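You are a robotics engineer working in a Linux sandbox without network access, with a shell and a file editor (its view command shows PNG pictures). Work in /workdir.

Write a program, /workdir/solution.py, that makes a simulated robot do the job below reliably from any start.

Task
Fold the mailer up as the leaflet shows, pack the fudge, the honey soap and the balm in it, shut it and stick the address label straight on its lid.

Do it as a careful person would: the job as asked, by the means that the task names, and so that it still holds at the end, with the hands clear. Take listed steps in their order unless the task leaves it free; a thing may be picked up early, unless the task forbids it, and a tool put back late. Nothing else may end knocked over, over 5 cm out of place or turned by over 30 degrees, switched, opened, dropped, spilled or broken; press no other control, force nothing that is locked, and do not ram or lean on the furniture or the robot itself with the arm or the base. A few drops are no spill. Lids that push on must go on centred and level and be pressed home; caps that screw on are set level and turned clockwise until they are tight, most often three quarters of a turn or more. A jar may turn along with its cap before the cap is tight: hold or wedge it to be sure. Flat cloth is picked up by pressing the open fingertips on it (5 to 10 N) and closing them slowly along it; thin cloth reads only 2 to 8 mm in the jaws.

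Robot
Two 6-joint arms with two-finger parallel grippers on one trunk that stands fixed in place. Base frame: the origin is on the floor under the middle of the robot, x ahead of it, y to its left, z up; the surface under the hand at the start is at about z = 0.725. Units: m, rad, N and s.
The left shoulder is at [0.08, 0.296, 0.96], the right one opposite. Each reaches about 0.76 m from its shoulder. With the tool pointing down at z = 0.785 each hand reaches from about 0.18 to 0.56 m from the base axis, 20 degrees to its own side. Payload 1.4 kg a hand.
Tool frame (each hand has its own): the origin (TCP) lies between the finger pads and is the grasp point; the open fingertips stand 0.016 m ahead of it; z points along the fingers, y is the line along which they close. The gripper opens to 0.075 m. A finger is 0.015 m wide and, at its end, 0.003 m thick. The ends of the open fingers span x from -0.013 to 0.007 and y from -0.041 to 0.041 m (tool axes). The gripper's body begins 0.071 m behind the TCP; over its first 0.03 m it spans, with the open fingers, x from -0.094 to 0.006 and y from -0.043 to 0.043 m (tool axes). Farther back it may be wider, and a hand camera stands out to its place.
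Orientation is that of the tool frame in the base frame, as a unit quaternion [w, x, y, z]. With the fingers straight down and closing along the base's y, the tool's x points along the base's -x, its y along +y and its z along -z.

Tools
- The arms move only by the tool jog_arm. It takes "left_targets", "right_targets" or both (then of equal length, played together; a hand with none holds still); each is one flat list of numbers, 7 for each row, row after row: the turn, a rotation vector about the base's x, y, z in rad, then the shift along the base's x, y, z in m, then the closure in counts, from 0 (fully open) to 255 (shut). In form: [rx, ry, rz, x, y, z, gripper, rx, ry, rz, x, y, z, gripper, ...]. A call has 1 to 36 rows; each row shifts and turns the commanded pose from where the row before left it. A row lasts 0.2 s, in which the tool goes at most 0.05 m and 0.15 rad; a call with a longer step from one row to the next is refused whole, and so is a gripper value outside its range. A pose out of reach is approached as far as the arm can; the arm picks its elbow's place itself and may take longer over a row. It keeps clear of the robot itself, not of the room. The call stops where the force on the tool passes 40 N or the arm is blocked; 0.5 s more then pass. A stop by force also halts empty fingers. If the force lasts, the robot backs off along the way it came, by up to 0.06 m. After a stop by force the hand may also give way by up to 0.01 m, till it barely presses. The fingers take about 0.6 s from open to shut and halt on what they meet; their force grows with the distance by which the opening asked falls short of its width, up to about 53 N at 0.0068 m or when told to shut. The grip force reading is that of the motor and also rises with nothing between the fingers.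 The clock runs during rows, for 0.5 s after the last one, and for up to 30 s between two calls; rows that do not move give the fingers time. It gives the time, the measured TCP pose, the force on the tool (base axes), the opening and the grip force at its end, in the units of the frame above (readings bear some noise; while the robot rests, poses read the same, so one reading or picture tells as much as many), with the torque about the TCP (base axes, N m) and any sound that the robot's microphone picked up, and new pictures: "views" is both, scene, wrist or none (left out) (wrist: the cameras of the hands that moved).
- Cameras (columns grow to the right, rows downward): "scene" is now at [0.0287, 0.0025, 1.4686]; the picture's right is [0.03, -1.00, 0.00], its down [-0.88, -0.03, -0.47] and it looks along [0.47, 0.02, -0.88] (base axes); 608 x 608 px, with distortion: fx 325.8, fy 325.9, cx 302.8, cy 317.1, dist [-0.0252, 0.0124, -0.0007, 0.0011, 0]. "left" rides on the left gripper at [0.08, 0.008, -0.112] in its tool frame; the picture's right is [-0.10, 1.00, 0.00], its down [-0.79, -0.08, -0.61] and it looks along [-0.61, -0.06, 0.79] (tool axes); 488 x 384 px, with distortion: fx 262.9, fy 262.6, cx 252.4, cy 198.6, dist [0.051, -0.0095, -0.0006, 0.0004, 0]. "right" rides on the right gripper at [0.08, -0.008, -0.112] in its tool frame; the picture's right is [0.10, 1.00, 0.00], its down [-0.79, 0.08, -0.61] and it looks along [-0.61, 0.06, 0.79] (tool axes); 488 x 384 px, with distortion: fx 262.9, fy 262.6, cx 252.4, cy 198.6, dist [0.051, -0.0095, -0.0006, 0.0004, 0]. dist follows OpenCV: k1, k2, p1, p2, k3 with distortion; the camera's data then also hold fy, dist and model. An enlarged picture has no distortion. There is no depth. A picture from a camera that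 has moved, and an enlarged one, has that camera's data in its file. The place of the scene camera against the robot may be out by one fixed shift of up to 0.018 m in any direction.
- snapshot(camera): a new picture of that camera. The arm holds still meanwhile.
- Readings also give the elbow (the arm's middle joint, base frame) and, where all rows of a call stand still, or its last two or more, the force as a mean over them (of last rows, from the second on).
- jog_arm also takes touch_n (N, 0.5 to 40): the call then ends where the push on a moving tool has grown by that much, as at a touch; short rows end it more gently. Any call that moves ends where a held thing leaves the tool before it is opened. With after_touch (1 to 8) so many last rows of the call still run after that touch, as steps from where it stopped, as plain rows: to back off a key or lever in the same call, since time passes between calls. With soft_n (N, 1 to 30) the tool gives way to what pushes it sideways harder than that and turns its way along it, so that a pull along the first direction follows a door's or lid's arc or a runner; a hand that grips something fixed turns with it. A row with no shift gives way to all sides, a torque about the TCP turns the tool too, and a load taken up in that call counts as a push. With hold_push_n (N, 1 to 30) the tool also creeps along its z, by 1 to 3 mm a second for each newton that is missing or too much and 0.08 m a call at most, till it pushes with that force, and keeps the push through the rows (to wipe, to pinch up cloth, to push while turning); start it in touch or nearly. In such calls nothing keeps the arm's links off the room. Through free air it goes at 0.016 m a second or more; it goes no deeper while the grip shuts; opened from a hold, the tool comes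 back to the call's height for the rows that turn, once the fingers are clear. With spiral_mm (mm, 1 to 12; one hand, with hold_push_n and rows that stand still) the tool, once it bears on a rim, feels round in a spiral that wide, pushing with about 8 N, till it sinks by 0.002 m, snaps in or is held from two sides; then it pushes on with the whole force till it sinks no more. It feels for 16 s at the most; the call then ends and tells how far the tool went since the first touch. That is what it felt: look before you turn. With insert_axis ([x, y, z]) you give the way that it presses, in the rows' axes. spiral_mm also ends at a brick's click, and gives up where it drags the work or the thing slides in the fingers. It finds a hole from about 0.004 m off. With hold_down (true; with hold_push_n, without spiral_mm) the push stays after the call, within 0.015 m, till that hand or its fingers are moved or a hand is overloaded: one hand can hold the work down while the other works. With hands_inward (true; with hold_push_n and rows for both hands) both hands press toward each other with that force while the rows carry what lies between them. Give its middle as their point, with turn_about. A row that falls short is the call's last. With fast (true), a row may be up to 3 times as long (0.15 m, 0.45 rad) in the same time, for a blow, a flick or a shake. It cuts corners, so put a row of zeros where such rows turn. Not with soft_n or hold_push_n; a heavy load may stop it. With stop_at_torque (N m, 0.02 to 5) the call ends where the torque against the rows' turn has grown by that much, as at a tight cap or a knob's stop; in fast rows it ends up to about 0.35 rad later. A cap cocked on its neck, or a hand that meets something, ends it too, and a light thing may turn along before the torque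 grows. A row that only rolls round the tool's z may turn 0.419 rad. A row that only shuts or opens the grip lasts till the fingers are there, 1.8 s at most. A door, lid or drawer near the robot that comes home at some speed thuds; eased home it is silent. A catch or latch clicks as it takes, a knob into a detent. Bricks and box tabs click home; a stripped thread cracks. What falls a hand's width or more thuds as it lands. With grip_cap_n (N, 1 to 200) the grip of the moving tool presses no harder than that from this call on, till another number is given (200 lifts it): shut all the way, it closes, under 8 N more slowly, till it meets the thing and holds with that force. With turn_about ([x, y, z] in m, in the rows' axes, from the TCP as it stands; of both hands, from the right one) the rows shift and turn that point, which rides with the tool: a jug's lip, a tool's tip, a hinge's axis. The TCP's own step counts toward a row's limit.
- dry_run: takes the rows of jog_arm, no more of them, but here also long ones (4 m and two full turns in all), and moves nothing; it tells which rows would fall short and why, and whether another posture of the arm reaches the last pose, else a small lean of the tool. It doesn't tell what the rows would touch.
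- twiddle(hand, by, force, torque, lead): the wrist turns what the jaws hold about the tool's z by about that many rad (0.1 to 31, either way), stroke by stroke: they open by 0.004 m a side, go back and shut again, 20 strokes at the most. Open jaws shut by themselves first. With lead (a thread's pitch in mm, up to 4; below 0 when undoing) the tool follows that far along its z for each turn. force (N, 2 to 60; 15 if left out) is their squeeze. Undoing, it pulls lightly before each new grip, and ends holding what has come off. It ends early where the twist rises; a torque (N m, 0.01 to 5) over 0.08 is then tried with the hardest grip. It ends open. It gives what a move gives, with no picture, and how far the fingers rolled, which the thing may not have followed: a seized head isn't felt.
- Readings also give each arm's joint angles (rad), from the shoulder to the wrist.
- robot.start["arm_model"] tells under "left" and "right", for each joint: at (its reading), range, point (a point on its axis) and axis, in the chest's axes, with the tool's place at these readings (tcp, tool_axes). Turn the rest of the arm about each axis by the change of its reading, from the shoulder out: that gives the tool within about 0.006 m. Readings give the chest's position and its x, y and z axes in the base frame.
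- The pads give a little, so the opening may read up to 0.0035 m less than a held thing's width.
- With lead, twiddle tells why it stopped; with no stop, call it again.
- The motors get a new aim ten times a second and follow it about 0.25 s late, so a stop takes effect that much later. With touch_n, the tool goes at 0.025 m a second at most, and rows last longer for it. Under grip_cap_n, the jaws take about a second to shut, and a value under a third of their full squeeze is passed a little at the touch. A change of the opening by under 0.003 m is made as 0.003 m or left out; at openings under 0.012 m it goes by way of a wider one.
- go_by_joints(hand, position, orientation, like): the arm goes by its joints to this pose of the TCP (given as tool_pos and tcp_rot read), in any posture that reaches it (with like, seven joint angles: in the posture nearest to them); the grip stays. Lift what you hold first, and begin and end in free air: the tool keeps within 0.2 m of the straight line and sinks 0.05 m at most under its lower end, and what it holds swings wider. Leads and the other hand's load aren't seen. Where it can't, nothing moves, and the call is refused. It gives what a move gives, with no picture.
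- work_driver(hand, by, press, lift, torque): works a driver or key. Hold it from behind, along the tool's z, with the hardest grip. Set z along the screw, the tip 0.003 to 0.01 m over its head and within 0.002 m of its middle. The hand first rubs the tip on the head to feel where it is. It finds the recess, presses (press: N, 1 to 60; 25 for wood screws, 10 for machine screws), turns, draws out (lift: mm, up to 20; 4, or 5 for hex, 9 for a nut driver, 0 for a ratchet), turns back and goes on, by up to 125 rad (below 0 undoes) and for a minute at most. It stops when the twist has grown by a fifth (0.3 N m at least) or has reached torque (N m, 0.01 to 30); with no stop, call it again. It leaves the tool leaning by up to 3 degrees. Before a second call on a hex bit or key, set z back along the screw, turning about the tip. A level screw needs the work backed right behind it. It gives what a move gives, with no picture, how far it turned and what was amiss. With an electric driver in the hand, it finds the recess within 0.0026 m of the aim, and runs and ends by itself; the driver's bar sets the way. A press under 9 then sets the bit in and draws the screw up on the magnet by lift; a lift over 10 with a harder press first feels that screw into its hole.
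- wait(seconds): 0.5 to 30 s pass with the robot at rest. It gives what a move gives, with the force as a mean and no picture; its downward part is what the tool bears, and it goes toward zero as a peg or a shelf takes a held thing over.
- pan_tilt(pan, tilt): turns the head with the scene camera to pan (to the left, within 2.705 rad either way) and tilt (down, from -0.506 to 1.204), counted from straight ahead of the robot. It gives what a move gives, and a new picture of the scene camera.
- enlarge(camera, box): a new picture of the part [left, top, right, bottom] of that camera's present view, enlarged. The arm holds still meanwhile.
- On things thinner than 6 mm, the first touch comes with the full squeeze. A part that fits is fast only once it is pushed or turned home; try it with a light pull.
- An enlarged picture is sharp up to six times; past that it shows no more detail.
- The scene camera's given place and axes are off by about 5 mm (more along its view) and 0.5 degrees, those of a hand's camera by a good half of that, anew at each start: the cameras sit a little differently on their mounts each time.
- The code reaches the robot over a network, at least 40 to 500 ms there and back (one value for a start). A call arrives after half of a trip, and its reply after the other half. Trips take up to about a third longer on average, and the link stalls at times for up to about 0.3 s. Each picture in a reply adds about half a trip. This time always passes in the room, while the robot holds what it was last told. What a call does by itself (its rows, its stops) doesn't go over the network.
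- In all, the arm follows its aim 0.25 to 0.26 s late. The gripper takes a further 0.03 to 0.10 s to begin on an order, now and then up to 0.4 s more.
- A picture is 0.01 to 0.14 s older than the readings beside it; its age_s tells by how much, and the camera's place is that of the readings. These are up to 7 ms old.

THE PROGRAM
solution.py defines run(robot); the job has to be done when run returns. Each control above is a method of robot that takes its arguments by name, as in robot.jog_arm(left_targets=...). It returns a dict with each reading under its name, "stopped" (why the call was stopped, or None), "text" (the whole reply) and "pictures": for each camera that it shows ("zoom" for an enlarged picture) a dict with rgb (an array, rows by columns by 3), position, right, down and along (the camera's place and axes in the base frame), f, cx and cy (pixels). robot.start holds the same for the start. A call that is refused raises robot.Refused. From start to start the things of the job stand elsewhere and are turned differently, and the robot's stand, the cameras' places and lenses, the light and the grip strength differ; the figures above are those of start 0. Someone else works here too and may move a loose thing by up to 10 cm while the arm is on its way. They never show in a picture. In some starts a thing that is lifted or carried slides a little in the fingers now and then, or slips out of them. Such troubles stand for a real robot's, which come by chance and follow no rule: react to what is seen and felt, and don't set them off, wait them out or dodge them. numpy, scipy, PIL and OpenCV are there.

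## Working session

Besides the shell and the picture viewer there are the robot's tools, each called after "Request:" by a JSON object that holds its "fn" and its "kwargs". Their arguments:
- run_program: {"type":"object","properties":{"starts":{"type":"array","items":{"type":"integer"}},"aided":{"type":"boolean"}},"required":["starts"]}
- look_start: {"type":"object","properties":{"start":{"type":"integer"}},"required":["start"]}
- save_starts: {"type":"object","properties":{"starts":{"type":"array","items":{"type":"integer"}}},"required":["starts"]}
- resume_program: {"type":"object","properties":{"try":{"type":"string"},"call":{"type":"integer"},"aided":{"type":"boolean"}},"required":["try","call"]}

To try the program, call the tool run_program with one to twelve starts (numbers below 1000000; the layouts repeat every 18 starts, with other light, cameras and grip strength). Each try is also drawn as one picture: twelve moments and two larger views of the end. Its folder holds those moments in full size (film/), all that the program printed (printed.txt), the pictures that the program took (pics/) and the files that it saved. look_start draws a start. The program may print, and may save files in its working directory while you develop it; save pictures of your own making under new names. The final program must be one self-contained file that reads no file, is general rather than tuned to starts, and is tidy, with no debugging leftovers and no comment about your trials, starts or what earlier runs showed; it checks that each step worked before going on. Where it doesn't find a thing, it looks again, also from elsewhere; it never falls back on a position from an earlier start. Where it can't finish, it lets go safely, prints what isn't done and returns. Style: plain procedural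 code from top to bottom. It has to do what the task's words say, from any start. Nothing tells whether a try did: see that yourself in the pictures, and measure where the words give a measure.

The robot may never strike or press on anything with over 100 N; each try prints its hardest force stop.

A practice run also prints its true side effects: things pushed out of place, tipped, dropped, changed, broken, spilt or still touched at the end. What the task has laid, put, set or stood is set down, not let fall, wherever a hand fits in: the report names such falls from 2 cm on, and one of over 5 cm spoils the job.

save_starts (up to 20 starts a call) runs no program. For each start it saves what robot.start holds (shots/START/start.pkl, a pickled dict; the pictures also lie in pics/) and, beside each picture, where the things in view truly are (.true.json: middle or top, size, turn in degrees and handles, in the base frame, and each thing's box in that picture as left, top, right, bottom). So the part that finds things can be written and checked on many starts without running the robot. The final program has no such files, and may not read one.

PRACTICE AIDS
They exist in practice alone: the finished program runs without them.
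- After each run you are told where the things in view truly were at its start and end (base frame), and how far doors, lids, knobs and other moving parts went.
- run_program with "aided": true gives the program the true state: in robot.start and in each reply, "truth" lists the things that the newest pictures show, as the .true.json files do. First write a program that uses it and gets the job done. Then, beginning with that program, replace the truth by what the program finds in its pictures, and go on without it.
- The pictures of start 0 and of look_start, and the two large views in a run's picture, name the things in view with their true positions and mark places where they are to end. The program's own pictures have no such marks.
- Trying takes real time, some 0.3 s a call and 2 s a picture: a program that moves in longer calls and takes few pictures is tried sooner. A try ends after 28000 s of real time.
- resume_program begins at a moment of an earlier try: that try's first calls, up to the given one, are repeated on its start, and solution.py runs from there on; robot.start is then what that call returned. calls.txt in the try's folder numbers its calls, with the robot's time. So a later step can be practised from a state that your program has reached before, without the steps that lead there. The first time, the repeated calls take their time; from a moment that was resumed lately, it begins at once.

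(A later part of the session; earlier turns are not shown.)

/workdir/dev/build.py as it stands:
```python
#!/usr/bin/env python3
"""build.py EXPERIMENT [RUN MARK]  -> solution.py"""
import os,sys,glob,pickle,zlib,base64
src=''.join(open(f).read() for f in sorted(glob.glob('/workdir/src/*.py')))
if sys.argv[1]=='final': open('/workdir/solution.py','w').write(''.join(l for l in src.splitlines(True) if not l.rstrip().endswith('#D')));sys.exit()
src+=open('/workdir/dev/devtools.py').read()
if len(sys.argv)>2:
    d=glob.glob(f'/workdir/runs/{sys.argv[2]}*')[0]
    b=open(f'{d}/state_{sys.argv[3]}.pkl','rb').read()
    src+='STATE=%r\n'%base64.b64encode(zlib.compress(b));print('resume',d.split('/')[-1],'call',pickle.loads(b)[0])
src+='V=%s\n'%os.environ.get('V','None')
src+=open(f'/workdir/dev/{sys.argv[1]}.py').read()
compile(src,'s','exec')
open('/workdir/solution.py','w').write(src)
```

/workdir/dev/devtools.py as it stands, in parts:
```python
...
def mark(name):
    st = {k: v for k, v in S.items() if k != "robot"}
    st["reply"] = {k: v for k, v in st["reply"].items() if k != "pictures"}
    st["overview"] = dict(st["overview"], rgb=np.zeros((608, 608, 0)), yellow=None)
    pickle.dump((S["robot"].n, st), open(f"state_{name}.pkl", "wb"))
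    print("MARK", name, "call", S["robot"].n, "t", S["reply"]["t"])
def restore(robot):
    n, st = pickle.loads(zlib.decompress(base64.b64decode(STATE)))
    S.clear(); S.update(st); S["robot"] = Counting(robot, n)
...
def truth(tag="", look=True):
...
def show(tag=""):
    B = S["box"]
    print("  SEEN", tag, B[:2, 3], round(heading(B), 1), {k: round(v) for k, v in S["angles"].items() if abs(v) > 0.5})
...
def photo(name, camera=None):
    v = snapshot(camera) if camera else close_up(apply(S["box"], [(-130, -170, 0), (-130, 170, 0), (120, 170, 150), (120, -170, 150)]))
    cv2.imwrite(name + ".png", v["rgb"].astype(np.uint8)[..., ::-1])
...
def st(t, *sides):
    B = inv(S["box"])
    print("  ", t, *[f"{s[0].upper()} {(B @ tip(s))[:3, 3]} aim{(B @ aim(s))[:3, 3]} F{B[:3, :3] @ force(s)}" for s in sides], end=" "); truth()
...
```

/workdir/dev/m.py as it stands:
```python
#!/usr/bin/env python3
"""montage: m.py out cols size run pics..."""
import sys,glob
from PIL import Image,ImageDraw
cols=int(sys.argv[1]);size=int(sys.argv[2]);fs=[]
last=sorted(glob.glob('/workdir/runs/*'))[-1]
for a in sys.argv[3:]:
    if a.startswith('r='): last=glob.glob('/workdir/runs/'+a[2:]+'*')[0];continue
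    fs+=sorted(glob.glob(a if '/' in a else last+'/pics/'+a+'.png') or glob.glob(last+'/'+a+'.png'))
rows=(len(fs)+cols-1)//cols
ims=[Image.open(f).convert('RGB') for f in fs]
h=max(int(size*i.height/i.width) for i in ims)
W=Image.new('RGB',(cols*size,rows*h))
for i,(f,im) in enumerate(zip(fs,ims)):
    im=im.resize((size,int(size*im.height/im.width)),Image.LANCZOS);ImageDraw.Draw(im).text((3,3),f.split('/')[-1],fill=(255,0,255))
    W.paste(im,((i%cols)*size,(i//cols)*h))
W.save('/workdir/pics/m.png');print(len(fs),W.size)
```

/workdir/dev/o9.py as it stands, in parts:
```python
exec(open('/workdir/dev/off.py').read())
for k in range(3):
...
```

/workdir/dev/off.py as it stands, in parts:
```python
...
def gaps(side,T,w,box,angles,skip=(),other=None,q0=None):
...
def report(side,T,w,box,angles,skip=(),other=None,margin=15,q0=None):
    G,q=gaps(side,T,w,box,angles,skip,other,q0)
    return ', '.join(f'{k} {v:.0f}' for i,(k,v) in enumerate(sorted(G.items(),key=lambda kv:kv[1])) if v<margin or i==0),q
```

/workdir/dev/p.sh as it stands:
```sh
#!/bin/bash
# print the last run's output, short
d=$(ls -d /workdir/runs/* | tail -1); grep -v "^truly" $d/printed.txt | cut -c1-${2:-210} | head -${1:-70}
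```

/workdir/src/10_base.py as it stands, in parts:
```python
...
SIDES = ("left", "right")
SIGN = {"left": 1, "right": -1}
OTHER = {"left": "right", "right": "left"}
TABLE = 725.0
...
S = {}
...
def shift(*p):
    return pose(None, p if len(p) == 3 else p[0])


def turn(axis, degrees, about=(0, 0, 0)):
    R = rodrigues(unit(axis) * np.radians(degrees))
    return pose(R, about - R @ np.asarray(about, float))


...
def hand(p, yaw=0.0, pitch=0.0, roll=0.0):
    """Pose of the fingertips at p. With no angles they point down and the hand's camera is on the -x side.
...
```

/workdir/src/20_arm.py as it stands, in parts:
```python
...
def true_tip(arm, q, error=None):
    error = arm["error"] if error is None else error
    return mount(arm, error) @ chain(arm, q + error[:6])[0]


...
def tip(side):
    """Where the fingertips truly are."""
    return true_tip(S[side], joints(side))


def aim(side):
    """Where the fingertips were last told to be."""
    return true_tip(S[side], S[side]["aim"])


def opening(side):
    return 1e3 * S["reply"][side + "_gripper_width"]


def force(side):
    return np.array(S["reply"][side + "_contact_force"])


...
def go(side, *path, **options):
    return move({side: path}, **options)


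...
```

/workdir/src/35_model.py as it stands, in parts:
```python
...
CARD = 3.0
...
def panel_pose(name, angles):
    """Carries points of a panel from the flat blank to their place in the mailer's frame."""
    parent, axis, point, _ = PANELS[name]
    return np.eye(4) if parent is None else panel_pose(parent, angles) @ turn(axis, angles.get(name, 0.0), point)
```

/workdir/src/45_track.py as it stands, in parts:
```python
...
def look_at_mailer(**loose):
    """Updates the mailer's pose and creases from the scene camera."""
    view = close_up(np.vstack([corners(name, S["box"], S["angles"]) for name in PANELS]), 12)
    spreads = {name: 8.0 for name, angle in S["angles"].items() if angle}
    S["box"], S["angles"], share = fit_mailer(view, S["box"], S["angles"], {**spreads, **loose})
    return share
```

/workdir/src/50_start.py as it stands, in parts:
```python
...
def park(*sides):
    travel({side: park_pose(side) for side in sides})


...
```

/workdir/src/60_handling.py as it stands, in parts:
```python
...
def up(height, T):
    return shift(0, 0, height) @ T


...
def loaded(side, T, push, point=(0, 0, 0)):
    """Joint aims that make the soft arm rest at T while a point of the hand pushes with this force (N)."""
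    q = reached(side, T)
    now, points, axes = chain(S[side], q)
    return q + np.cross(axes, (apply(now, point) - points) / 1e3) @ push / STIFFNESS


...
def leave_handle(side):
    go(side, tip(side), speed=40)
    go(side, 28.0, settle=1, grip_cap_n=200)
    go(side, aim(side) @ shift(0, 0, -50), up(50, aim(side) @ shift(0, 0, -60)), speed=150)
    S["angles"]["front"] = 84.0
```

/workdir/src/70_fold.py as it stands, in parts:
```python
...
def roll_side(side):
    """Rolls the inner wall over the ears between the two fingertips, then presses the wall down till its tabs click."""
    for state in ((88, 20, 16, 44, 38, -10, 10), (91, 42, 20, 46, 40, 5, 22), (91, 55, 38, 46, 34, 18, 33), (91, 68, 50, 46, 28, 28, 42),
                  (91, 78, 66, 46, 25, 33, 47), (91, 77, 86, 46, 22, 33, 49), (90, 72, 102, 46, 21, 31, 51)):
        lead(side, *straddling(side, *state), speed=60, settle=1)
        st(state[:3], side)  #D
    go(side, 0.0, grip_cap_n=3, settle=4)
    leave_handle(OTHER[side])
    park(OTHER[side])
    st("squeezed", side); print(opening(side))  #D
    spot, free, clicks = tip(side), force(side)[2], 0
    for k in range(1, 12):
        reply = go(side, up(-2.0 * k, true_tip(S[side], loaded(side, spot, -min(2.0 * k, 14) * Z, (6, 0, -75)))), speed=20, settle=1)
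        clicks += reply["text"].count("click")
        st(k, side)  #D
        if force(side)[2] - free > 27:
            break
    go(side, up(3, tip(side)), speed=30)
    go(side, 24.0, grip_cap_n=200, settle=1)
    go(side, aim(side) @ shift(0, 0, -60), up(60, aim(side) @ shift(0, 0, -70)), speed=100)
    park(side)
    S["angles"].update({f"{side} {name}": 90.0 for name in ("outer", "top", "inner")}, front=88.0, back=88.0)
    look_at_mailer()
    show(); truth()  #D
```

Request:
{"fn": "resume_program", "kwargs": {"try": "075_start0", "call": 340, "aided": true}}

```text
start 0: the program ran to its end; ended at 580 s after 70 calls; force stops 0; side effects: gift right side is still touched; gift right inner is still touched; picture: runs/076_start0/film.png
truly, at the start (base frame, m): mailer middle [0.406, -0.031, 0.726], turned -90.0 degrees; fudge middle [0.55, 0.192, 0.734], turned 158.0 degrees; mailer inside top [0.41, -0.031, 0.728], turned -90.0 degrees; honey soap middle [0.38, 0.367, 0.734], turned -55.0 degrees; balm middle [0.502, 0.295, 0.734], turned 175.0 degrees; address label middle [0.464, -0.336, 0.8], turned -123.0 degrees; mailer left inner wall middle [0.405, 0.164, 0.726], turned to 0.0 degrees (shut 90.0, open 0.0); mailer left wall top middle [0.405, 0.129, 0.726], turned to 0.0 degrees (shut 90.0, open 0.0); mailer left outer wall middle [0.406, 0.094, 0.726], turned to -0.0 degrees (shut 90.0, open 0.0); label feeder middle [0.498, -0.358, 0.762], turned -123.0 degrees; mailer left front ear middle [0.319, 0.084, 0.726], turned to -0.0 degrees (shut 90.0, open 0.0); mailer left back ear middle [0.492, 0.085, 0.726], turned to 0.0 degrees (shut 90.0, open 0.0); mailer left lid wing middle [0.58, 0.075, 0.726], turned to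 0.0 degrees (shut 90.0, open 0.0); mailer front wall middle [0.318, -0.031, 0.726], turned to 0.0 degrees (shut 90.0, open 0.0); mailer right inner wall middle [0.406, -0.225, 0.726], turned to 0.0 degrees (shut 90.0, open 0.0); mailer back wall middle [0.494, -0.03, 0.726], turned to -0.0 degrees (shut 90.0, open 0.0)
truly, at the end (base frame, m): mailer middle [0.243, -0.393, 0.976], turned -94.0 degrees; fudge middle [0.449, 0.441, 0.734], turned -120.0 degrees; honey soap middle [0.38, 0.367, 0.734], turned -55.0 degrees; balm middle [0.502, 0.295, 0.734], turned 175.0 degrees; address label middle [0.464, -0.336, 0.8], turned -123.0 degrees; mailer right back ear middle [0.28, -0.487, 0.981], turned to 89.4 degrees (shut 90.0, open 0.0); mailer right outer wall middle [0.265, -0.483, 1.01], turned to 88.6 degrees (shut 90.0, open 0.0); mailer right inner wall middle [0.27, -0.467, 1.008], turned to 83.7 degrees (shut 90.0, open 0.0); mailer right wall top middle [0.294, -0.48, 1.024], turned to 77.8 degrees (shut 90.0, open 0.0); mailer right front ear middle [0.25, -0.473, 1.035], turned to 89.4 degrees (shut 90.0, open 0.0); mailer back wall middle [0.298, -0.404, 0.941], turned to 88.1 degrees (shut 90.0, open 0.0); mailer right lid wing middle [0.374, -0.509, 0.977], turned to 0.2 degrees (shut 90.0, open 0.0); mailer front wall middle [0.245, -0.38, 1.039], turned to 90.4 degrees (shut 90.0, open 0.0); mailer lid middle [0.381, -0.406, 0.955], turned to -24.9 degrees (shut 90.0, open 0.0); mailer left back ear middle [0.291, -0.311, 0.943], turned to 89.5 degrees (shut 90.0, open 0.0); mailer left outer wall middle [0.277, -0.3, 0.971], turned to 89.6 degrees (shut 90.0, open 0.0)
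truly, parts that move: mailer left inner wall turns from 90 (shut) to 0 (open) degrees: 0 at the start, 0 to 119.1 on the way, 92 at the end; mailer left wall top turns from 90 (shut) to 0 (open) degrees: 0 at the start, 0 to 89.8 on the way, 87.4 at the end; mailer left outer wall turns from 90 (shut) to 0 (open) degrees: -0 at the start, -0 to 90.5 on the way, 89.6 at the end; mailer left front ear turns from 90 (shut) to 0 (open) degrees: -0 at the start, -0 to 95.4 on the way, 89.5 at the end; mailer left back ear turns from 90 (shut) to 0 (open) degrees: 0 at the start, 0 to 95.7 on the way, 89.5 at the end; mailer left lid wing turns from 90 (shut) to 0 (open) degrees: 0 at the start, 0 to 27 on the way, 26.4 at the end; mailer front wall turns from 90 (shut) to 0 (open) degrees: 0 at the start, 0 to 91.8 on the way, 90.4 at the end; mailer right inner wall turns from 90 (shut) to 0 (open) degrees: 0 at the start, 0 to 97.1 on the way, 83.7 at the end
 Lfe=90 Li=92 Lo=90 Lt=88 Rbe=90 Rfe=90 Ri=61 Ro=90 Rt=99
   (90, 72, 102) R [ 35.5 -82.2  26.6] aim[ 24.  -97.4  14.2] F[-4.2 -3.9  8.9] T 375  box[408, 16, 726],-89,0 Lbe=90 Lfe=90 Li=92 Lo=90 Lt=88 Rbe=92 Rfe=92 Ri=94 Ro=90 Rt=75
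   squeezed R [ 36.7 -83.6  27.5] aim[ 24.  -97.4  14.2] F[-1.  -0.3  6.7] T 381  box[409, 16, 726],-89,0 B=88 F=90 Li=92 L=-25 Rbe=90 Rfe=90 Ri=96 Ro=90 Rt=74
18.599999999999998
   1 R [ 38.8 -82.9  28.3] aim[ 34.4 -84.6  23. ] F[-0.9 -0.8  3. ] T 383  box[409, 16, 726],-89,0 B=88 F=90 Li=92 L=-25 Rbe=90 Rfe=90 Ri=96 Ro=90 Rt=74
   2 R [ 40.1 -82.9  27.4] aim[ 32.  -85.7  18.6] F[-1.7 -0.7  6.5] T 385  box[410, 17, 726],-88,0 B=88 F=90 Li=92 L=-25 Rbe=90 Rfe=90 Ri=96 Ro=90 Rt=74
   3 R [ 40.3 -81.4  26. ] aim[ 29.7 -86.8  14.2] F[-3.3 -2.7  8.1] T 387  box[411, 17, 726],-88,0 B=88 F=90 Li=92 L=-25 Rbe=90 Rfe=90 Ri=97 Ro=90 Rt=74
   4 R [ 41.5 -81.4  24.7] aim[ 27.3 -88.    9.9] F[-2.7 -0.1  9.3] T 389  box[412, 17, 726],-89,0 B=88 F=90 Li=92 L=-25 Rbe=90 Rfe=90 Ri=97 Ro=90 Rt=74
   5 R [ 40.8 -82.   23.1] aim[ 24.9 -89.1   5.5] F[-2.5 -0.9 17.2] T 391  box[412, 17, 726],-89,0 B=88 F=90 Li=92 L=-25 Rbe=90 Rfe=90 Ri=96 Ro=90 Rt=74
   6 R [ 41.  -82.   22.3] aim[ 22.4 -90.3   1.2] F[-7.7 -1.9 24.5] T 393  box[412, 17, 726],-89,0 B=88 F=90 Li=92 L=-25 Rbe=90 Rfe=90 Ri=97 Ro=90 Rt=74
   7 R [ 41.9 -82.3  22.5] aim[ 20.  -91.5  -3. ] F[-9.2 -4.8 29.3] T 395  box[412, 18, 726],-89,0 B=88 F=90 Li=92 L=-25 Rbe=90 Rfe=90 Ri=96 Ro=90 Rt=74
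   8 R [ 41.  -83.3  20.1] aim[ 20.  -91.5  -5. ] F[-9.3 -4.1 30.4] T 397  box[412, 18, 726],-89,0 B=88 F=90 Li=92 L=-25 Rbe=90 Rfe=90 Ri=96 Ro=90 Rt=74
   9 R [ 40.6 -83.7  18.4] aim[ 20.  -91.5  -7. ] F[-9.2 -3.1 31.3] T 399  box[412, 18, 726],-89,0 B=88 F=90 Li=92 L=-25 Rbe=90 Rfe=90 Ri=96 Ro=90 Rt=74
   10 R [ 44.3 -81.8  18.9] aim[ 20.  -91.5  -9. ] F[-9.  -3.9 31.7] T 401  box[415, 19, 726],-88,0 B=88 F=90 Li=92 L=-25 Rbe=90 Rfe=90 Ri=95 Ro=90 Rt=75
   11 R [ 44.8 -82.6  18.7] aim[ 20.  -91.5 -11. ] F[-11.6  -5.4  35.2] T 403  box[415, 19, 726],-88,0 B=88 F=90 Li=92 L=-25 Rbe=90 Rfe=90 Ri=94 Ro=90 Rt=76
  SEEN  [425.3  10. ] -0.3 {'left wing': 27, 'back': 88, 'lid': -25, 'front': 88, 'right front ear': 88, 'right back ear': 92, 'left front ear': 88, 'left back ear': 92, 'left outer': 91, 'left top': 88, 'left inner': 90, 'right outer': 90, 'right top': 90, 'right inner': 90}
T 409  box[243, -393, 976],-94,63 B=88 F=90 Lbe=90 Li=92 L=-25 Rbe=89 Rfe=89 Ri=84 Ro=89 Rt=78
MARK rside call 409 t 578.8
```

```bash
cd /workdir; dev/p.sh 16 230;  head -14 runs/075_start0/printed.txt | cut -c1-230; python dev/m.py 3 420 under done film/0[6-9]* 2>&1; ls runs/076_start0/film
```

```text
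   wall L [-22.3  96.3  34.7] aim[-25.5  94.4  28.9] F[-2.1  2.1  6.1] T 346  box[404, 2, 727],-91,0 B=88 F=91 Lbe=90 Lfe=90 Li=92 Lw=27 Lo=90 Lt=89 L=-25 Rfe=86
  SEEN  [425.   -3.1] 0.6 {'left wing': 27, 'back': 91, 'lid': -30, 'front': 88, 'right front ear': 88, 'right back ear': 98, 'left front ear': 88, 'left back ear': 92, 'left outer': 86, 'left top': 88, 'left inner': 90}
9.1
   tilted L [-21.4 113.8  34.2] aim[-22.3 110.2  30.4] F[ 3.9 -0.5  2.5] T 348  box[406, 15, 765],-90,24 B=88 F=91 Lbe=90 Lfe=90 Li=92 Lw=27 Lo=90 Lt=89 L=-25 Rfe=86
   under R [ -12.8 -179.3  114.8] aim[ -15.  -179.   114.7] F[ 1.4 -0.6 -2.1] T 351  box[406, 15, 765],-90,24 F=91 Lbe=90 Lfe=90 Li=92 Lw=27 Lo=90 Lt=89 Ro=8 Rt=1
   lowered R [ -12.6 -159.6   92.1] aim[ -15.  -157.6   93.2] F[-0.8 -0.5  1.1] L [-24.2 103.2  34.2] aim[-25.9 100.6  27.2] F[-3.  2. 10.] T 357  box[403, 10, 729],-91,2 F=90 Lbe=90 Lfe=90 Li=92 Lo=90 Lt=89 Rfe=86 Ri=5 Ro=42 Rt=6
   raised R [ -13.9 -140.5  110.4] aim[ -17.2 -138.8  109.8] F[ 3.9 -2.6 -4.3] L [-26.2  89.7  34.2] aim[-27.8  87.   27.2] F[-1.7  2.1 10.7] T 361  box[403, 10, 729],-91,1 F=90 Lbe=90 Lfe=90 Li=92 Lo=90 Lt=89 Rfe=88 Ri=5 Ro=62 Rt
  SEEN  [425.3  10. ] -0.3 {'left wing': 27, 'back': 88, 'lid': -25, 'front': 91, 'right front ear': 88, 'right back ear': 92, 'left front ear': 88, 'left back ear': 92, 'left outer': 91, 'left top': 88, 'left inner': 90, 'right o
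MARK raised call 361 t 529.8
   (88, 20, 16) R [-11.7 -83.8  77.7] aim[-13.7 -82.4  73.5] F[ 0.  -4.2  2.6] T 363  box[403, 10, 728],-91,1 Lbe=90 Lfe=90 Li=92 Lo=90 Lt=88 Rbe=90 Rfe=90 Ri=13 Ro=90 Rt=17
   (91, 42, 20) R [  3.6 -69.8  65.5] aim[  3.2 -70.6  62.7] F[ 2.9  0.2 -1. ] T 365  box[407, 15, 726],-89,0 Lbe=90 Lfe=90 Li=92 Lo=90 Lt=88 Rbe=90 Rfe=90 Ri=11 Ro=90 Rt=54
   (91, 55, 38) R [ 17.8 -67.5  51.5] aim[ 17.5 -69.3  49.3] F[ 1.4  1.1 -1.5] T 367  box[407, 15, 726],-89,0 Lbe=90 Lfe=90 Li=92 Lo=90 Lt=88 Rbe=90 Rfe=90 Ri=10 Ro=90 Rt=84
   (91, 68, 50) R [ 28.4 -68.3  40.6] aim[ 27.5 -71.9  36.4] F[-2.8 -1.2  3.6] T 369  box[408, 15, 726],-89,0 Lbe=90 Lfe=90 Li=92 Lo=90 Lt=88 Rbe=90 Rfe=90 Ri=16 Ro=90 Rt=99
   (91, 78, 66) R [ 36.  -74.   30.2] aim[ 31.9 -80.2  24.6] F[-1.8 -0.9  4. ] T 371  box[408, 16, 726],-89,0 Lbe=90 Lfe=90 Li=92 Lo=90 Lt=88 Rbe=90 Rfe=90 Ri=44 Ro=90 Rt=99
   (91, 77, 86) R [ 36.  -79.9  26.3] aim[ 28.9 -89.4  18.3] F[-2.2 -1.5  6.4] T 373  box[408, 16, 726],-89,0 Lbe=90 Lfe=90 Li=92 Lo=90 Lt=88 Rbe=90 Rfe=90 Ri=61 Ro=90 Rt=99
   (90, 72, 102) R [ 35.5 -82.2  26.6] aim[ 24.  -97.4  14.2] F[-4.2 -3.9  8.9] T 375  box[408, 16, 726],-89,0 Lbe=90 Lfe=90 Li=92 Lo=90 Lt=88 Rbe=92 Rfe=92 Ri=94 Ro=90 Rt=75
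T 284  box[397, 12, 726],-89,0 B=82 F=90 Lbe=88 Lfe=88 Lw=27 Rbe=87 Rfe=87
   tilted R [-54.6 -57.4  50.2] aim[-57.7 -56.3  46.7] F[ 0.1 -0.1  2.8] T 286  box[400, 1, 765],-90,24 B=81 F=91 Lbe=88 Rbe=87 Rfe=87 Ro=22 Rt=1
   under L [-15.2 183.6 116.2] aim[-15.  179.  114.7] F[ 0.7 -1.1 -2.2] T 289  box[399, 3, 766],-90,24 B=81 F=90 Lfe=88 Rbe=87 Rfe=87 Ro=22 Rt=1
   lowered L [-14.  163.4  93. ] aim[-15.  157.6  93.2] F[0.1 0.5 1.6] R [-57.5 -43.7  27.5] aim[-64.5 -53.   17.5] F[ 0.7 -2.7 13.1] T 294  box[398, 8, 727],-90,0 F=91 Lbe=88 Lfe=87 Li=5 Lo=49 Lt=6 Rbe=87 Rfe=86 Ro=9 Rt=1
   raised L [-17.7 130.5 113. ] aim[-18.4 126.3 110.1] F[ 2.5  2.  -3. ] R [-58.7 -39.1  27.4] aim[-65.4 -48.6  17.5] F[-0.4 -2.8 12.6] T 298  box[398, 8, 727],-90,0 F=91 Lbe=88 Lfe=88 Li=4 Lw=27 Lo=70 Lt=5 Rbe=87 Rfe=86 Ro=9
  SEEN  [418.7   5.8] 0.6 {'left wing': 28, 'back': 81, 'lid': -28, 'front': 95, 'right front ear': 88, 'right back ear': 93, 'left front ear': 88, 'left back ear': 92, 'left outer': 70, 'left top': 5, 'left inner': 6}
MARK raised call 298 t 456.7
   (88, 20, 16) L [-10.9  84.   77.5] aim[-11.5  78.9  73.6] F[-0.4  7.8  3.4] T 300  box[398, 8, 726],-90,0 F=91 Lbe=90 Lfe=91 Li=13 Lw=27 Lo=90 Lt=16 Rbe=87 Rfe=86 Ro=9
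   (91, 42, 20) L [ 4.4 71.1 66.6] aim[ 5.1 66.1 64.1] F[ 1.6  1.6 -0.8] T 302  box[399, 7, 726],-91,0 F=91 Lbe=92 Lfe=95 Li=18 Lw=27 Lo=90 Lt=48 Rbe=87 Rfe=86 Ro=9
   (91, 55, 38) L [16.3 67.3 51.2] aim[18.7 62.4 50.2] F[ 2.4 -0.8  0.1] T 304  box[400, 6, 726],-91,0 B=80 F=90 Lbe=95 Lfe=90 Li=26 Lo=90 Lt=71 Rbe=87 Rfe=86 Ro=9
   (91, 68, 50) L [26.1 69.4 39.1] aim[29.9 64.5 37.4] F[-3.5  2.8  4.2] T 306  box[400, 6, 726],-91,0 B=81 F=90 Lbe=96 Lfe=90 Li=48 Lo=90 Lt=74 Rbe=87 Rfe=86 Ro=9
   (91, 78, 66) L [35.1 74.  29. ] aim[36.1 71.  26. ] F[-1.6  1.3  2.2] T 308  box[401, 5, 726],-92,0 B=81 F=90 Lbe=92 Lfe=90 Li=76 Lo=90 Lt=70 Rbe=87 Rfe=86 Ro=9
   (91, 77, 86) L [36.8 82.2 25.6] aim[33.8 80.  19.9] F[ 1.  -1.2  1.3] T 310  box[401, 5, 726],-92,0 B=81 F=90 Lbe=92 Lfe=90 Li=98 Lo=90 Lt=67 Rbe=87 Rfe=86 Ro=9
   (90, 72, 102) L [34.7 86.8 25.3] aim[28.1 85.7 16.2] F[0.  0.6 3.5] T 312  box[400, 6, 726],-91,0 B=82 F=90 Lbe=91 Lfe=90 Li=110 Lo=90 Lt=67 Rbe=87 Rfe=86 Ro=9
6 (1260, 840)
00_432s.png
01_454s.png
02_454s.png
03_480s.png
04_480s.png
05_507s.png
06_507s.png
07_535s.png
08_535s.png
09_563s.png
10_563s.png
11_580s.png
```

```bash
cd /workdir; python - <<'EOF'
p='src/70_fold.py'; s=open(p).read()
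a=s.index('    go(side, 0.0, grip_cap_n=3, settle=4)')
s=s[:a]+'''    leave_handle(OTHER[side])
    park(OTHER[side])
    go(side, tip(side), speed=30)
    for cap in (10, 25, 50):
        go(side, 0.0, grip_cap_n=cap, settle=4)
        st(("squeezed", cap, opening(side)), side)  #D
        if opening(side) < 11.5:
            break
    go(side, 0.0, grip_cap_n=3, settle=2)
    spot, free, clicks = tip(side), force(side)[2], 0
    for k in range(1, 12):
        reply = go(side, up(-2.0 * k, true_tip(S[side], loaded(side, spot, -min(2.0 * k, 14) * Z, (6, 0, -75)))), speed=20, settle=1)
        clicks += reply["text"].count("click")
        st((k, opening(side)), side)  #D
        if force(side)[2] - free > 27 or reply["stopped"]:
            break
    go(side, up(3, tip(side)), speed=30)
    go(side, 30.0, grip_cap_n=200, settle=1)
    go(side, aim(side) @ shift(0, 0, -60), up(60, aim(side) @ shift(0, 0, -70)), speed=100)
    park(side)
    S["angles"].update({f"{side} {name}": 90.0 for name in ("outer", "top", "inner")}, front=88.0, back=88.0)
    look_at_mailer()
    show(); truth()  #D
'''
open(p,'w').write(s)
EOF
cat > dev/y4.py <<'EOF'
def run(robot):
    restore(robot)
    roll_side("right"); mark("rside")
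    photo("done")
EOF
python dev/build.py y4 076 raised
```

```text
resume 076_start0 call 361
```

Request:
{"fn": "resume_program", "kwargs": {"try": "076_start0", "call": 361, "aided": true}}

```text
start 0: the program ran to its end; ended at 578 s after 45 calls; force stops 0; side effects: none; picture: runs/077_start0/film.png
truly, at the start (base frame, m): mailer middle [0.406, -0.031, 0.726], turned -90.0 degrees; fudge middle [0.55, 0.192, 0.734], turned 158.0 degrees; mailer inside top [0.41, -0.031, 0.728], turned -90.0 degrees; honey soap middle [0.38, 0.367, 0.734], turned -55.0 degrees; balm middle [0.502, 0.295, 0.734], turned 175.0 degrees; address label middle [0.464, -0.336, 0.8], turned -123.0 degrees; mailer left inner wall middle [0.405, 0.164, 0.726], turned to 0.0 degrees (shut 90.0, open 0.0); mailer left wall top middle [0.405, 0.129, 0.726], turned to 0.0 degrees (shut 90.0, open 0.0); mailer left outer wall middle [0.406, 0.094, 0.726], turned to -0.0 degrees (shut 90.0, open 0.0); label feeder middle [0.498, -0.358, 0.762], turned -123.0 degrees; mailer left front ear middle [0.319, 0.084, 0.726], turned to -0.0 degrees (shut 90.0, open 0.0); mailer left back ear middle [0.492, 0.085, 0.726], turned to 0.0 degrees (shut 90.0, open 0.0); mailer left lid wing middle [0.58, 0.075, 0.726], turned to 0.0 degrees (shut 90.0, open 0.0); mailer front wall middle [0.318, -0.031, 0.726], turned to 0.0 degrees (shut 90.0, open 0.0); mailer right inner wall middle [0.406, -0.225, 0.726], turned to 0.0 degrees (shut 90.0, open 0.0); mailer back wall middle [0.494, -0.03, 0.726], turned to -0.0 degrees (shut 90.0, open 0.0)
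truly, at the end (base frame, m): mailer middle [0.41, 0.014, 0.726], turned -89.0 degrees; fudge middle [0.449, 0.441, 0.734], turned -120.0 degrees; mailer inside top [0.414, 0.014, 0.728], turned -89.0 degrees; honey soap middle [0.38, 0.367, 0.734], turned -55.0 degrees; balm middle [0.502, 0.295, 0.734], turned 175.0 degrees; address label middle [0.464, -0.336, 0.8], turned -123.0 degrees; label feeder middle [0.498, -0.358, 0.762], turned -123.0 degrees; mailer left lid wing middle [0.479, 0.118, 0.844], turned to 26.9 degrees (shut 90.0, open 0.0); mailer left wall top middle [0.407, 0.104, 0.79], turned to 87.3 degrees (shut 90.0, open 0.0)
truly, parts that move: mailer left inner wall turns from 90 (shut) to 0 (open) degrees: 0 at the start, 0 to 92 on the way, 92 at the end; mailer left wall top turns from 90 (shut) to 0 (open) degrees: 0 at the start, 0 to 88.6 on the way, 87.3 at the end; mailer left outer wall turns from 90 (shut) to 0 (open) degrees: -0 at the start, -0 to 90.4 on the way, 89.6 at the end; mailer left front ear turns from 90 (shut) to 0 (open) degrees: -0 at the start, -0 to -0 on the way, -0 at the end; mailer left back ear turns from 90 (shut) to 0 (open) degrees: 0 at the start, 0 to 0 on the way, 0 at the end; mailer left lid wing turns from 90 (shut) to 0 (open) degrees: 0 at the start, 0 to 27 on the way, 26.9 at the end; mailer front wall turns from 90 (shut) to 0 (open) degrees: 0 at the start, 0 to 90.6 on the way, 90.5 at the end; mailer right inner wall turns from 90 (shut) to 0 (open) degrees: 0 at the start, 0 to 109.4 on the way, 86.8 at the end
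Ro=90 Rt=84
   (91, 68, 50) R [ 29.1 -69.   40.8] aim[ 28.1 -72.4  36.5] F[-0.6 -0.3  3.7] T 369  box[408, 15, 726],-89,0 B=88 F=90 Li=92 Lo=90 Lt=88 Rbe=90 Rfe=90 Ri=16 Ro=90 Rt=99
   (91, 78, 66) R [ 35.9 -73.4  30.7] aim[ 31.8 -80.1  24.6] F[-3.3 -1.2  3. ] T 371  box[408, 16, 726],-89,0 B=88 F=90 Li=92 Lo=90 Lt=88 Rbe=90 Rfe=90 Ri=44 Ro=90 Rt=99
   (91, 77, 86) R [ 36.7 -80.2  26.7] aim[ 28.9 -89.9  17.7] F[-5.2 -2.1  9.2] T 373  box[408, 16, 726],-89,0 B=88 F=90 Li=92 Lo=90 Lt=88 Rbe=90 Rfe=90 Ri=61 Ro=90 Rt=99
   (90, 72, 102) R [ 35.5 -81.6  27.2] aim[ 23.3 -97.6  13.2] F[-3.2 -3.8  9.9] T 375  box[409, 16, 726],-88,0 B=88 F=90 Li=92 Lo=90 Lt=88 Rbe=91 Rfe=91 Ri=94 Ro=90 Rt=75
   [stop] 379 stopped in row 8 (right hand): the held thing left the tool; the commanded pose is now the measured one
   ('squeezed', 10, 10.1) R [ 36.  -85.9  25.5] aim[ 36.1 -85.7  26. ] F[-0.1 -0.1 -0.6] T 383  box[412, 18, 727],-90,0 B=88 F=90 Li=92 L=-24 Rbe=90 Rfe=90 Ri=109 Ro=90 Rt=71
   (1, 10.1) R [ 35.6 -81.4  24.4] aim[ 33.6 -83.5  21.7] F[-2.5 -2.7  5.2] T 386  box[413, 20, 726],-90,0 B=88 F=90 Li=92 L=-24 Rbe=90 Rfe=90 Ri=108 Ro=90 Rt=72
   (2, 10.3) R [ 36.2 -81.   23.3] aim[ 31.2 -84.7  17.3] F[-1.6 -1.3  8.8] T 388  box[414, 21, 726],-90,0 B=88 F=90 Li=92 L=-24 Rbe=90 Rfe=90 Ri=102 Ro=90 Rt=78
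   [note] 389 heard: click, click
   (3, 10.1) R [ 36.3 -82.4  21.5] aim[ 28.9 -85.9  12.9] F[-2.8 -1.7 15. ] T 390  box[414, 21, 726],-90,0 B=88 F=90 Li=92 L=-24 Rbe=90 Rfe=90 Ri=100 Ro=90 Rt=80
   (4, 10.4) R [ 38.1 -82.8  21.7] aim[ 26.4 -87.1   8.5] F[-4.2 -1.6 18. ] T 392  box[414, 21, 726],-90,0 B=88 F=90 Li=92 L=-24 Rbe=90 Rfe=90 Ri=93 Ro=90 Rt=87
   (5, 10.4) R [ 37.5 -82.8  20.1] aim[ 24.  -88.3   4.2] F[-6.7 -3.8 22.6] T 394  box[414, 21, 726],-90,0 B=88 F=90 Li=92 L=-24 Rbe=90 Rfe=90 Ri=87 Ro=90 Rt=93
   (6, 10.6) R [ 37.7 -83.3  19.7] aim[ 21.6 -89.5  -0.1] F[-6.2 -3.3 27.5] T 396  box[414, 21, 726],-90,0 B=88 F=90 Li=92 L=-24 Rbe=90 Rfe=90 Ri=87 Ro=90 Rt=93
   (7, 10.6) R [ 37.4 -83.7  17.3] aim[ 19.1 -90.7  -4.4] F[-11.   -4.   29.3] T 398  box[414, 21, 726],-90,0 B=89 F=90 Li=92 L=-24 Rbe=90 Rfe=90 Ri=87 Ro=90 Rt=94
  SEEN  [430.5  12.5] 1.1 {'left wing': 31, 'back': 89, 'lid': -24, 'front': 92, 'right front ear': 88, 'right back ear': 92, 'left front ear': 88, 'left back ear': 92, 'left outer': 90, 'left top': 88, 'left inner': 90, 'right outer': 90, 'right top': 90, 'right inner': 90}
T 405  box[410, 14, 726],-89,0 Lw=27 Lt=87
MARK rside call 405 t 577.3
```

```bash
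cd /workdir
cat > dev/o20.py <<'EOF'
exec(open('/workdir/dev/off.py').read())
A={"front":90,"back":89,"lid":-24,"left wing":27}
for s in SIDES:
    for n in("outer","top","inner","front ear","back ear"): A[f"{s} {n}"]=90
for x in (340,400):
  for yaw in (0,-20,-40):
    for inp in (0,20):
      box=shift(x,0,TABLE)@turn(Z,yaw)
      H=(box@hand((-56.5,20,27),-90,10),0)
      out=[];q=None
      for t,l in((0,-24),(45,-20),(90,-15),(130,-10)):
        a=dict(A,tuck=t,lid=l)
        T=box@panel_pose("tuck",a)@hand((258,-60,1.5),inp,0,90)
        r,q=report("right",T,0,box,a,("tuck",),H,10,q)
        out.append(r)
      print(x,yaw,inp,' | '.join(out))
EOF
python dev/o20.py
```

```text
340 0 0 j5 6 | j5 7 | UNREACH -27 | UNREACH -81
340 0 20 j5 16 | j5 27 | UNREACH -1 | UNREACH -411
340 -20 0 j4 7 | UNREACH -8 | UNREACH -132 | UNREACH -267
340 -20 20 j5 23 | j3 25 | UNREACH -90 | UNREACH -450
340 -40 0 UNREACH -38 | UNREACH -68 | UNREACH -197 | UNREACH -633
340 -40 20 j3 26 | j3 12 | UNREACH -86 | UNREACH -179
400 0 0 j5 5 | j5 6 | j4 4 | UNREACH -28
400 0 20 j4 15 | j5 25 | j4 12 | UNREACH -297
400 -20 0 j4 16 | j4 8 | UNREACH -56 | UNREACH -140
400 -20 20 j5 23 | fB-lid 27 | UNREACH -22 | UNREACH -433
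400 -40 0 j4 2 | UNREACH -23 | UNREACH -156 | UNREACH -300
400 -40 20 fB-lid 28 | j3 23 | UNREACH -45 | UNREACH -396
```

```bash
cd /workdir; cat > dev/o20.py <<'EOF'
exec(open('/workdir/dev/off.py').read())
import itertools
from multiprocessing import Pool
A={"front":90,"back":89,"lid":-24,"left wing":27}
for s in SIDES:
    for n in("outer","top","inner","front ear","back ear"): A[f"{s} {n}"]=90
def f(c):
    side,x,y,yaw,inp,flip=c;sg=SIGN[side]
    box=shift(x,y,TABLE)@turn(Z,yaw);q=None;worst=(99,'')
    # inp 0: from own side, 90: from the tuck's tip
    pt=(262,sg*(60 if inp<50 else 45),1.5)
    for t,l in((0,-24),(45,-24),(90,-24),(128,-28)):
        a=dict(A,tuck=t,lid=l)
        T=box@panel_pose("tuck",a)@hand(pt,-sg*inp,0,-sg*90)@turn(Z,180*flip)
        G,q=gaps(side,T,0,box,a,("tuck",),None,q)
        k=min(G,key=G.get)
        worst=min(worst,(G[k],k))
        if worst[0]<0: break
    return worst,c
C=list(itertools.product(["right"],(300,360,420),(-60,0,60,120),(-60,-30,0,30,60,90),(-20,0,20,40,60,90,120),(0,1)))
with Pool() as p: R=p.map(f,C)
R.sort(key=lambda r:-r[0][0])
for w,c in R[:30]: print(round(w[0]),w[1],c)
EOF
nproc; time python dev/o20.py
```

```text
2
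1 plate-right wing ('right', 420, 0, 0, 20, 1)
-1 UNREACH ('right', 360, 60, -30, 0, 0)
-2 UNREACH ('right', 300, 60, 0, 60, 1)
-3 UNREACH ('right', 360, 120, 0, 0, 0)
-3 UNREACH ('right', 420, 0, 0, 20, 0)
-3 plate-right wing ('right', 420, 120, 0, 0, 0)
-3 plate-right wing ('right', 420, 60, 0, 0, 0)
-3 plate-right wing ('right', 420, 0, 0, 0, 0)
-5 UNREACH ('right', 360, -60, 0, 40, 1)
-5 UNREACH ('right', 360, 60, 0, 40, 0)
-5 UNREACH ('right', 300, 60, -30, 20, 0)
-6 UNREACH ('right', 420, 120, -30, 0, 0)
-6 UNREACH ('right', 300, -60, -60, 20, 0)
-8 UNREACH ('right', 360, 60, -60, 90, 0)
-8 UNREACH ('right', 300, 60, 0, 40, 1)
-8 UNREACH ('right', 300, 120, 0, 0, 0)
-8 UNREACH ('right', 360, -60, -60, 20, 0)
-10 UNREACH ('right', 360, 0, -30, 20, 0)
-12 UNREACH ('right', 420, 60, 0, 40, 1)
-13 UNREACH ('right', 300, 120, 30, 0, 0)
-13 UNREACH ('right', 360, 0, -30, 0, 0)
-13 UNREACH ('right', 300, 120, 30, 0, 1)
-14 UNREACH ('right', 300, 120, -30, 0, 0)
-15 UNREACH ('right', 360, -60, -30, 0, 0)
-16 UNREACH ('right', 420, 120, -30, 60, 0)
-16 UNREACH ('right', 420, 120, -60, 0, 0)
-17 UNREACH ('right', 360, 120, 0, 40, 0)
-17 UNREACH ('right', 300, 60, -30, 0, 0)
-18 UNREACH ('right', 300, -60, 0, 0, 1)
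-18 UNREACH ('right', 300, -60, -30, 0, 0)
real	0m4.863s
user	0m9.197s
sys	0m0.065s
```

```bash
cd /workdir; cat > dev/o21.py <<'EOF'
exec(open('/workdir/dev/off.py').read())
import itertools
from multiprocessing import Pool
A={"front":90,"back":89,"lid":-24,"left wing":27}
for s in SIDES:
    for n in("outer","top","inner","front ear","back ear"): A[f"{s} {n}"]=90
def f(c):
    x,y,inp,flip,t0=c;side="right";sg=-1
    box=shift(x,y,TABLE);q=None;worst=(99,'')
    H=(box@hand((-15,40,CARD),0,0,-22),0)
    for t,l in((t0,-24),(60,-24),(90,-28),(122,-36)):
        a=dict(A,tuck=t,lid=l)
        T=box@panel_pose("tuck",a)@hand((246,sg*30,1.5),-sg*inp,0,-sg*90)@turn(Z,180*flip)
        G,q=gaps(side,T,0,box,a,("tuck","lid"),H,q)
        k=min(G,key=G.get)
        worst=min(worst,(G[k],f'{k}@{t}'))
        if worst[0]<0: break
    return worst,c
def g(c):
    side,x,y,inp,beta,flip=c;sg=SIGN[side]
    box=shift(x,y,TABLE);q=None;worst=(99,'')
    H=(box@hand((-56.5,-sg*15,27),sg*90,10),0)
    for th,v,n,w in((0,125,-40,75),(90,86,2,75),(155,45,8,24)):
        a=dict(A,tuck=72,lid=-24);a[side+" wing"]=th;a[OTHER[side]+" wing"]=90
        T=box@panel_pose("lid",a)@shift(175,sg*v,n)@turn(X,sg*beta)@hand((0,0,0),-sg*inp,0,-sg*90)@turn(Z,180*flip)
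        G,q=gaps(side,T,w,box,a,(side+" wing","lid"),H,q)
        k=min(G,key=G.get)
        worst=min(worst,(G[k],f'{k}@{th}'))
    return worst,c
if __name__=="__main__":
  with Pool() as p:
    for inp,flip,t0 in itertools.product((40,55,70,90),(0,1),(35,50)):
        C=[(x,y,inp,flip,t0) for x in (320,370,420) for y in (-40,40)]
        print('tuck',inp,flip,t0,[f'{round(w[0])} {w[1]}' for w,c in p.map(f,C)])
    for inp,beta,flip in itertools.product((0,15,30),(0,15,30),(0,1)):
        C=[("left",x,y,inp,beta,flip) for x in (320,370,420) for y in (-40,40)]
        print('wing',inp,beta,flip,[f'{round(w[0])} {w[1]}' for w,c in p.map(g,C)])
EOF
python dev/o21.py | cut -c1-200
```

```text
tuck 40 0 35 ['-133 UNREACH@122', '-60 UNREACH@122', '-59 UNREACH@122', '-14 UNREACH@122', '-6 UNREACH@122', '6 j4@122']
tuck 40 0 50 ['-133 UNREACH@122', '-60 UNREACH@122', '-59 UNREACH@122', '-14 UNREACH@122', '-6 UNREACH@122', '6 j4@122']
tuck 40 1 35 ['-52 UNREACH@122', '-9 UNREACH@35', '-6 UNREACH@122', '-8 plate-right wing@122', '-8 plate-right wing@122', '-8 plate-right wing@122']
tuck 40 1 50 ['-52 UNREACH@122', '-32 UNREACH@122', '-6 UNREACH@122', '-8 plate-right wing@122', '-8 plate-right wing@122', '-8 plate-right wing@122']
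tuck 55 0 35 ['-110 UNREACH@122', '-28 UNREACH@122', '-53 UNREACH@122', '2 j4@122', '-4 UNREACH@122', '9 j4@122']
tuck 55 0 50 ['-110 UNREACH@122', '-28 UNREACH@122', '-53 UNREACH@122', '2 j4@122', '-4 UNREACH@122', '9 j4@122']
tuck 55 1 35 ['-100 UNREACH@122', '-7 UNREACH@35', '-36 UNREACH@122', '-4 UNREACH@122', '4 j4@122', '4 plate-right wing@122']
tuck 55 1 50 ['-100 UNREACH@122', '-3 UNREACH@50', '-36 UNREACH@122', '-4 UNREACH@122', '4 j4@122', '4 plate-right wing@122']
tuck 70 0 35 ['-52 UNREACH@122', '-1 plate/plate@122', '-19 UNREACH@122', '-1 plate/plate@122', '-1 plate/plate@122', '-1 plate/plate@122']
tuck 70 0 50 ['-52 UNREACH@122', '-1 plate/plate@122', '-19 UNREACH@122', '-1 plate/plate@122', '-1 plate/plate@122', '-1 plate/plate@122']
tuck 70 1 35 ['-121 UNREACH@122', '-14 UNREACH@35', '-52 UNREACH@122', '-5 UNREACH@35', '1 j4@122', '2 j6@35']
tuck 70 1 50 ['-121 UNREACH@122', '-13 UNREACH@50', '-52 UNREACH@122', '-4 UNREACH@50', '1 j4@122', '3 j6@50']
tuck 90 0 35 ['-4 plate/fore@60', '-9 plate/fore@60', '-6 plate/fore@60', '-8 UNREACH@35', '-15 UNREACH@35', '-28 UNREACH@35']
tuck 90 0 50 ['-3 plate/fore@50', '-9 plate/fore@50', '-5 plate/fore@50', '-10 plate/fore@50', '-7 plate/fore@50', '-11 plate/fore@50']
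tuck 90 1 35 ['-6 UNREACH@35', '-32 UNREACH@35', '-24 UNREACH@122', '-21 UNREACH@35', '-1 cam/fore@90', '-12 UNREACH@35']
tuck 90 1 50 ['-12 UNREACH@50', '-38 UNREACH@50', '-24 UNREACH@122', '-25 UNREACH@50', '-1 cam/fore@90', '-15 UNREACH@50']
wing 0 0 0 ['-6 UNREACH@90', '-77 UNREACH@0', '1 cam-table@0', '-126 UNREACH@0', '1 cam-table@0', '-99 UNREACH@0']
wing 0 0 1 ['-215 UNREACH@155', '-192 UNREACH@155', '-232 UNREACH@155', '-209 UNREACH@155', '-238 UNREACH@155', '-197 UNREACH@155']
wing 0 15 0 ['11 j4@155', '7 j5@0', '16 cam-table@0', '8 j5@0', '16 cam-table@0', '9 j5@0']
wing 0 15 1 ['-203 UNREACH@155', '-176 UNREACH@155', '-210 UNREACH@155', '-190 UNREACH@155', '-208 UNREACH@155', '-188 UNREACH@155']
wing 0 30 0 ['15 j4@90', '16 j4@155', '18 fA-tuck@155', '18 fA-tuck@155', '18 fA-tuck@155', '18 fA-tuck@155']
wing 0 30 1 ['-214 UNREACH@155', '-182 UNREACH@155', '-204 UNREACH@155', '-186 UNREACH@155', '-202 UNREACH@155', '-187 UNREACH@155']
wing 15 0 0 ['5 fA-tuck@155', '5 fA-tuck@155', '5 fA-tuck@155', '-30 UNREACH@0', '5 fA-tuck@155', '-94 UNREACH@0']
wing 15 0 1 ['-103 UNREACH@155', '4 plate-table@0', '-87 UNREACH@155', '2 j4@0', '-73 UNREACH@155', '-66 UNREACH@0']
wing 15 15 0 ['4 fA-tuck@155', '4 fA-tuck@155', '4 fA-tuck@155', '4 fA-tuck@155', '4 fA-tuck@155', '4 fA-tuck@155']
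wing 15 15 1 ['-150 UNREACH@155', '-91 UNREACH@155', '-142 UNREACH@155', '-86 UNREACH@155', '-134 UNREACH@155', '-82 UNREACH@155']
wing 15 30 0 ['4 fA-tuck@155', '4 fA-tuck@155', '4 fA-tuck@155', '4 fA-tuck@155', '4 fA-tuck@155', '4 fA-tuck@155']
wing 15 30 1 ['-176 UNREACH@155', '-140 UNREACH@155', '-169 UNREACH@155', '-136 UNREACH@155', '-163 UNREACH@155', '-132 UNREACH@155']
wing 30 0 0 ['4 fA-tuck@155', '4 fA-tuck@155', '4 fA-tuck@155', '-18 UNREACH@0', '-268 UNREACH@155', '-252 UNREACH@155']
wing 30 0 1 ['-28 UNREACH@155', '17 j4@0', '-16 UNREACH@155', '6 j4@0', '-6 UNREACH@155', '-59 UNREACH@0']
wing 30 15 0 ['4 fA-tuck@155', '4 fA-tuck@155', '4 fA-tuck@155', '4 fA-tuck@155', '4 fA-tuck@155', '4 fA-tuck@155']
wing 30 15 1 ['-97 UNREACH@155', '-40 UNREACH@155', '-87 UNREACH@155', '-35 UNREACH@155', '-79 UNREACH@155', '-31 UNREACH@155']
wing 30 30 0 ['3 plate-tuck@155', '3 plate-tuck@155', '3 plate-tuck@155', '3 plate-tuck@155', '3 plate-tuck@155', '3 plate-tuck@155']
wing 30 30 1 ['-144 UNREACH@155', '-101 UNREACH@155', '-135 UNREACH@155', '-96 UNREACH@155', '-127 UNREACH@155', '-92 UNREACH@155']
```

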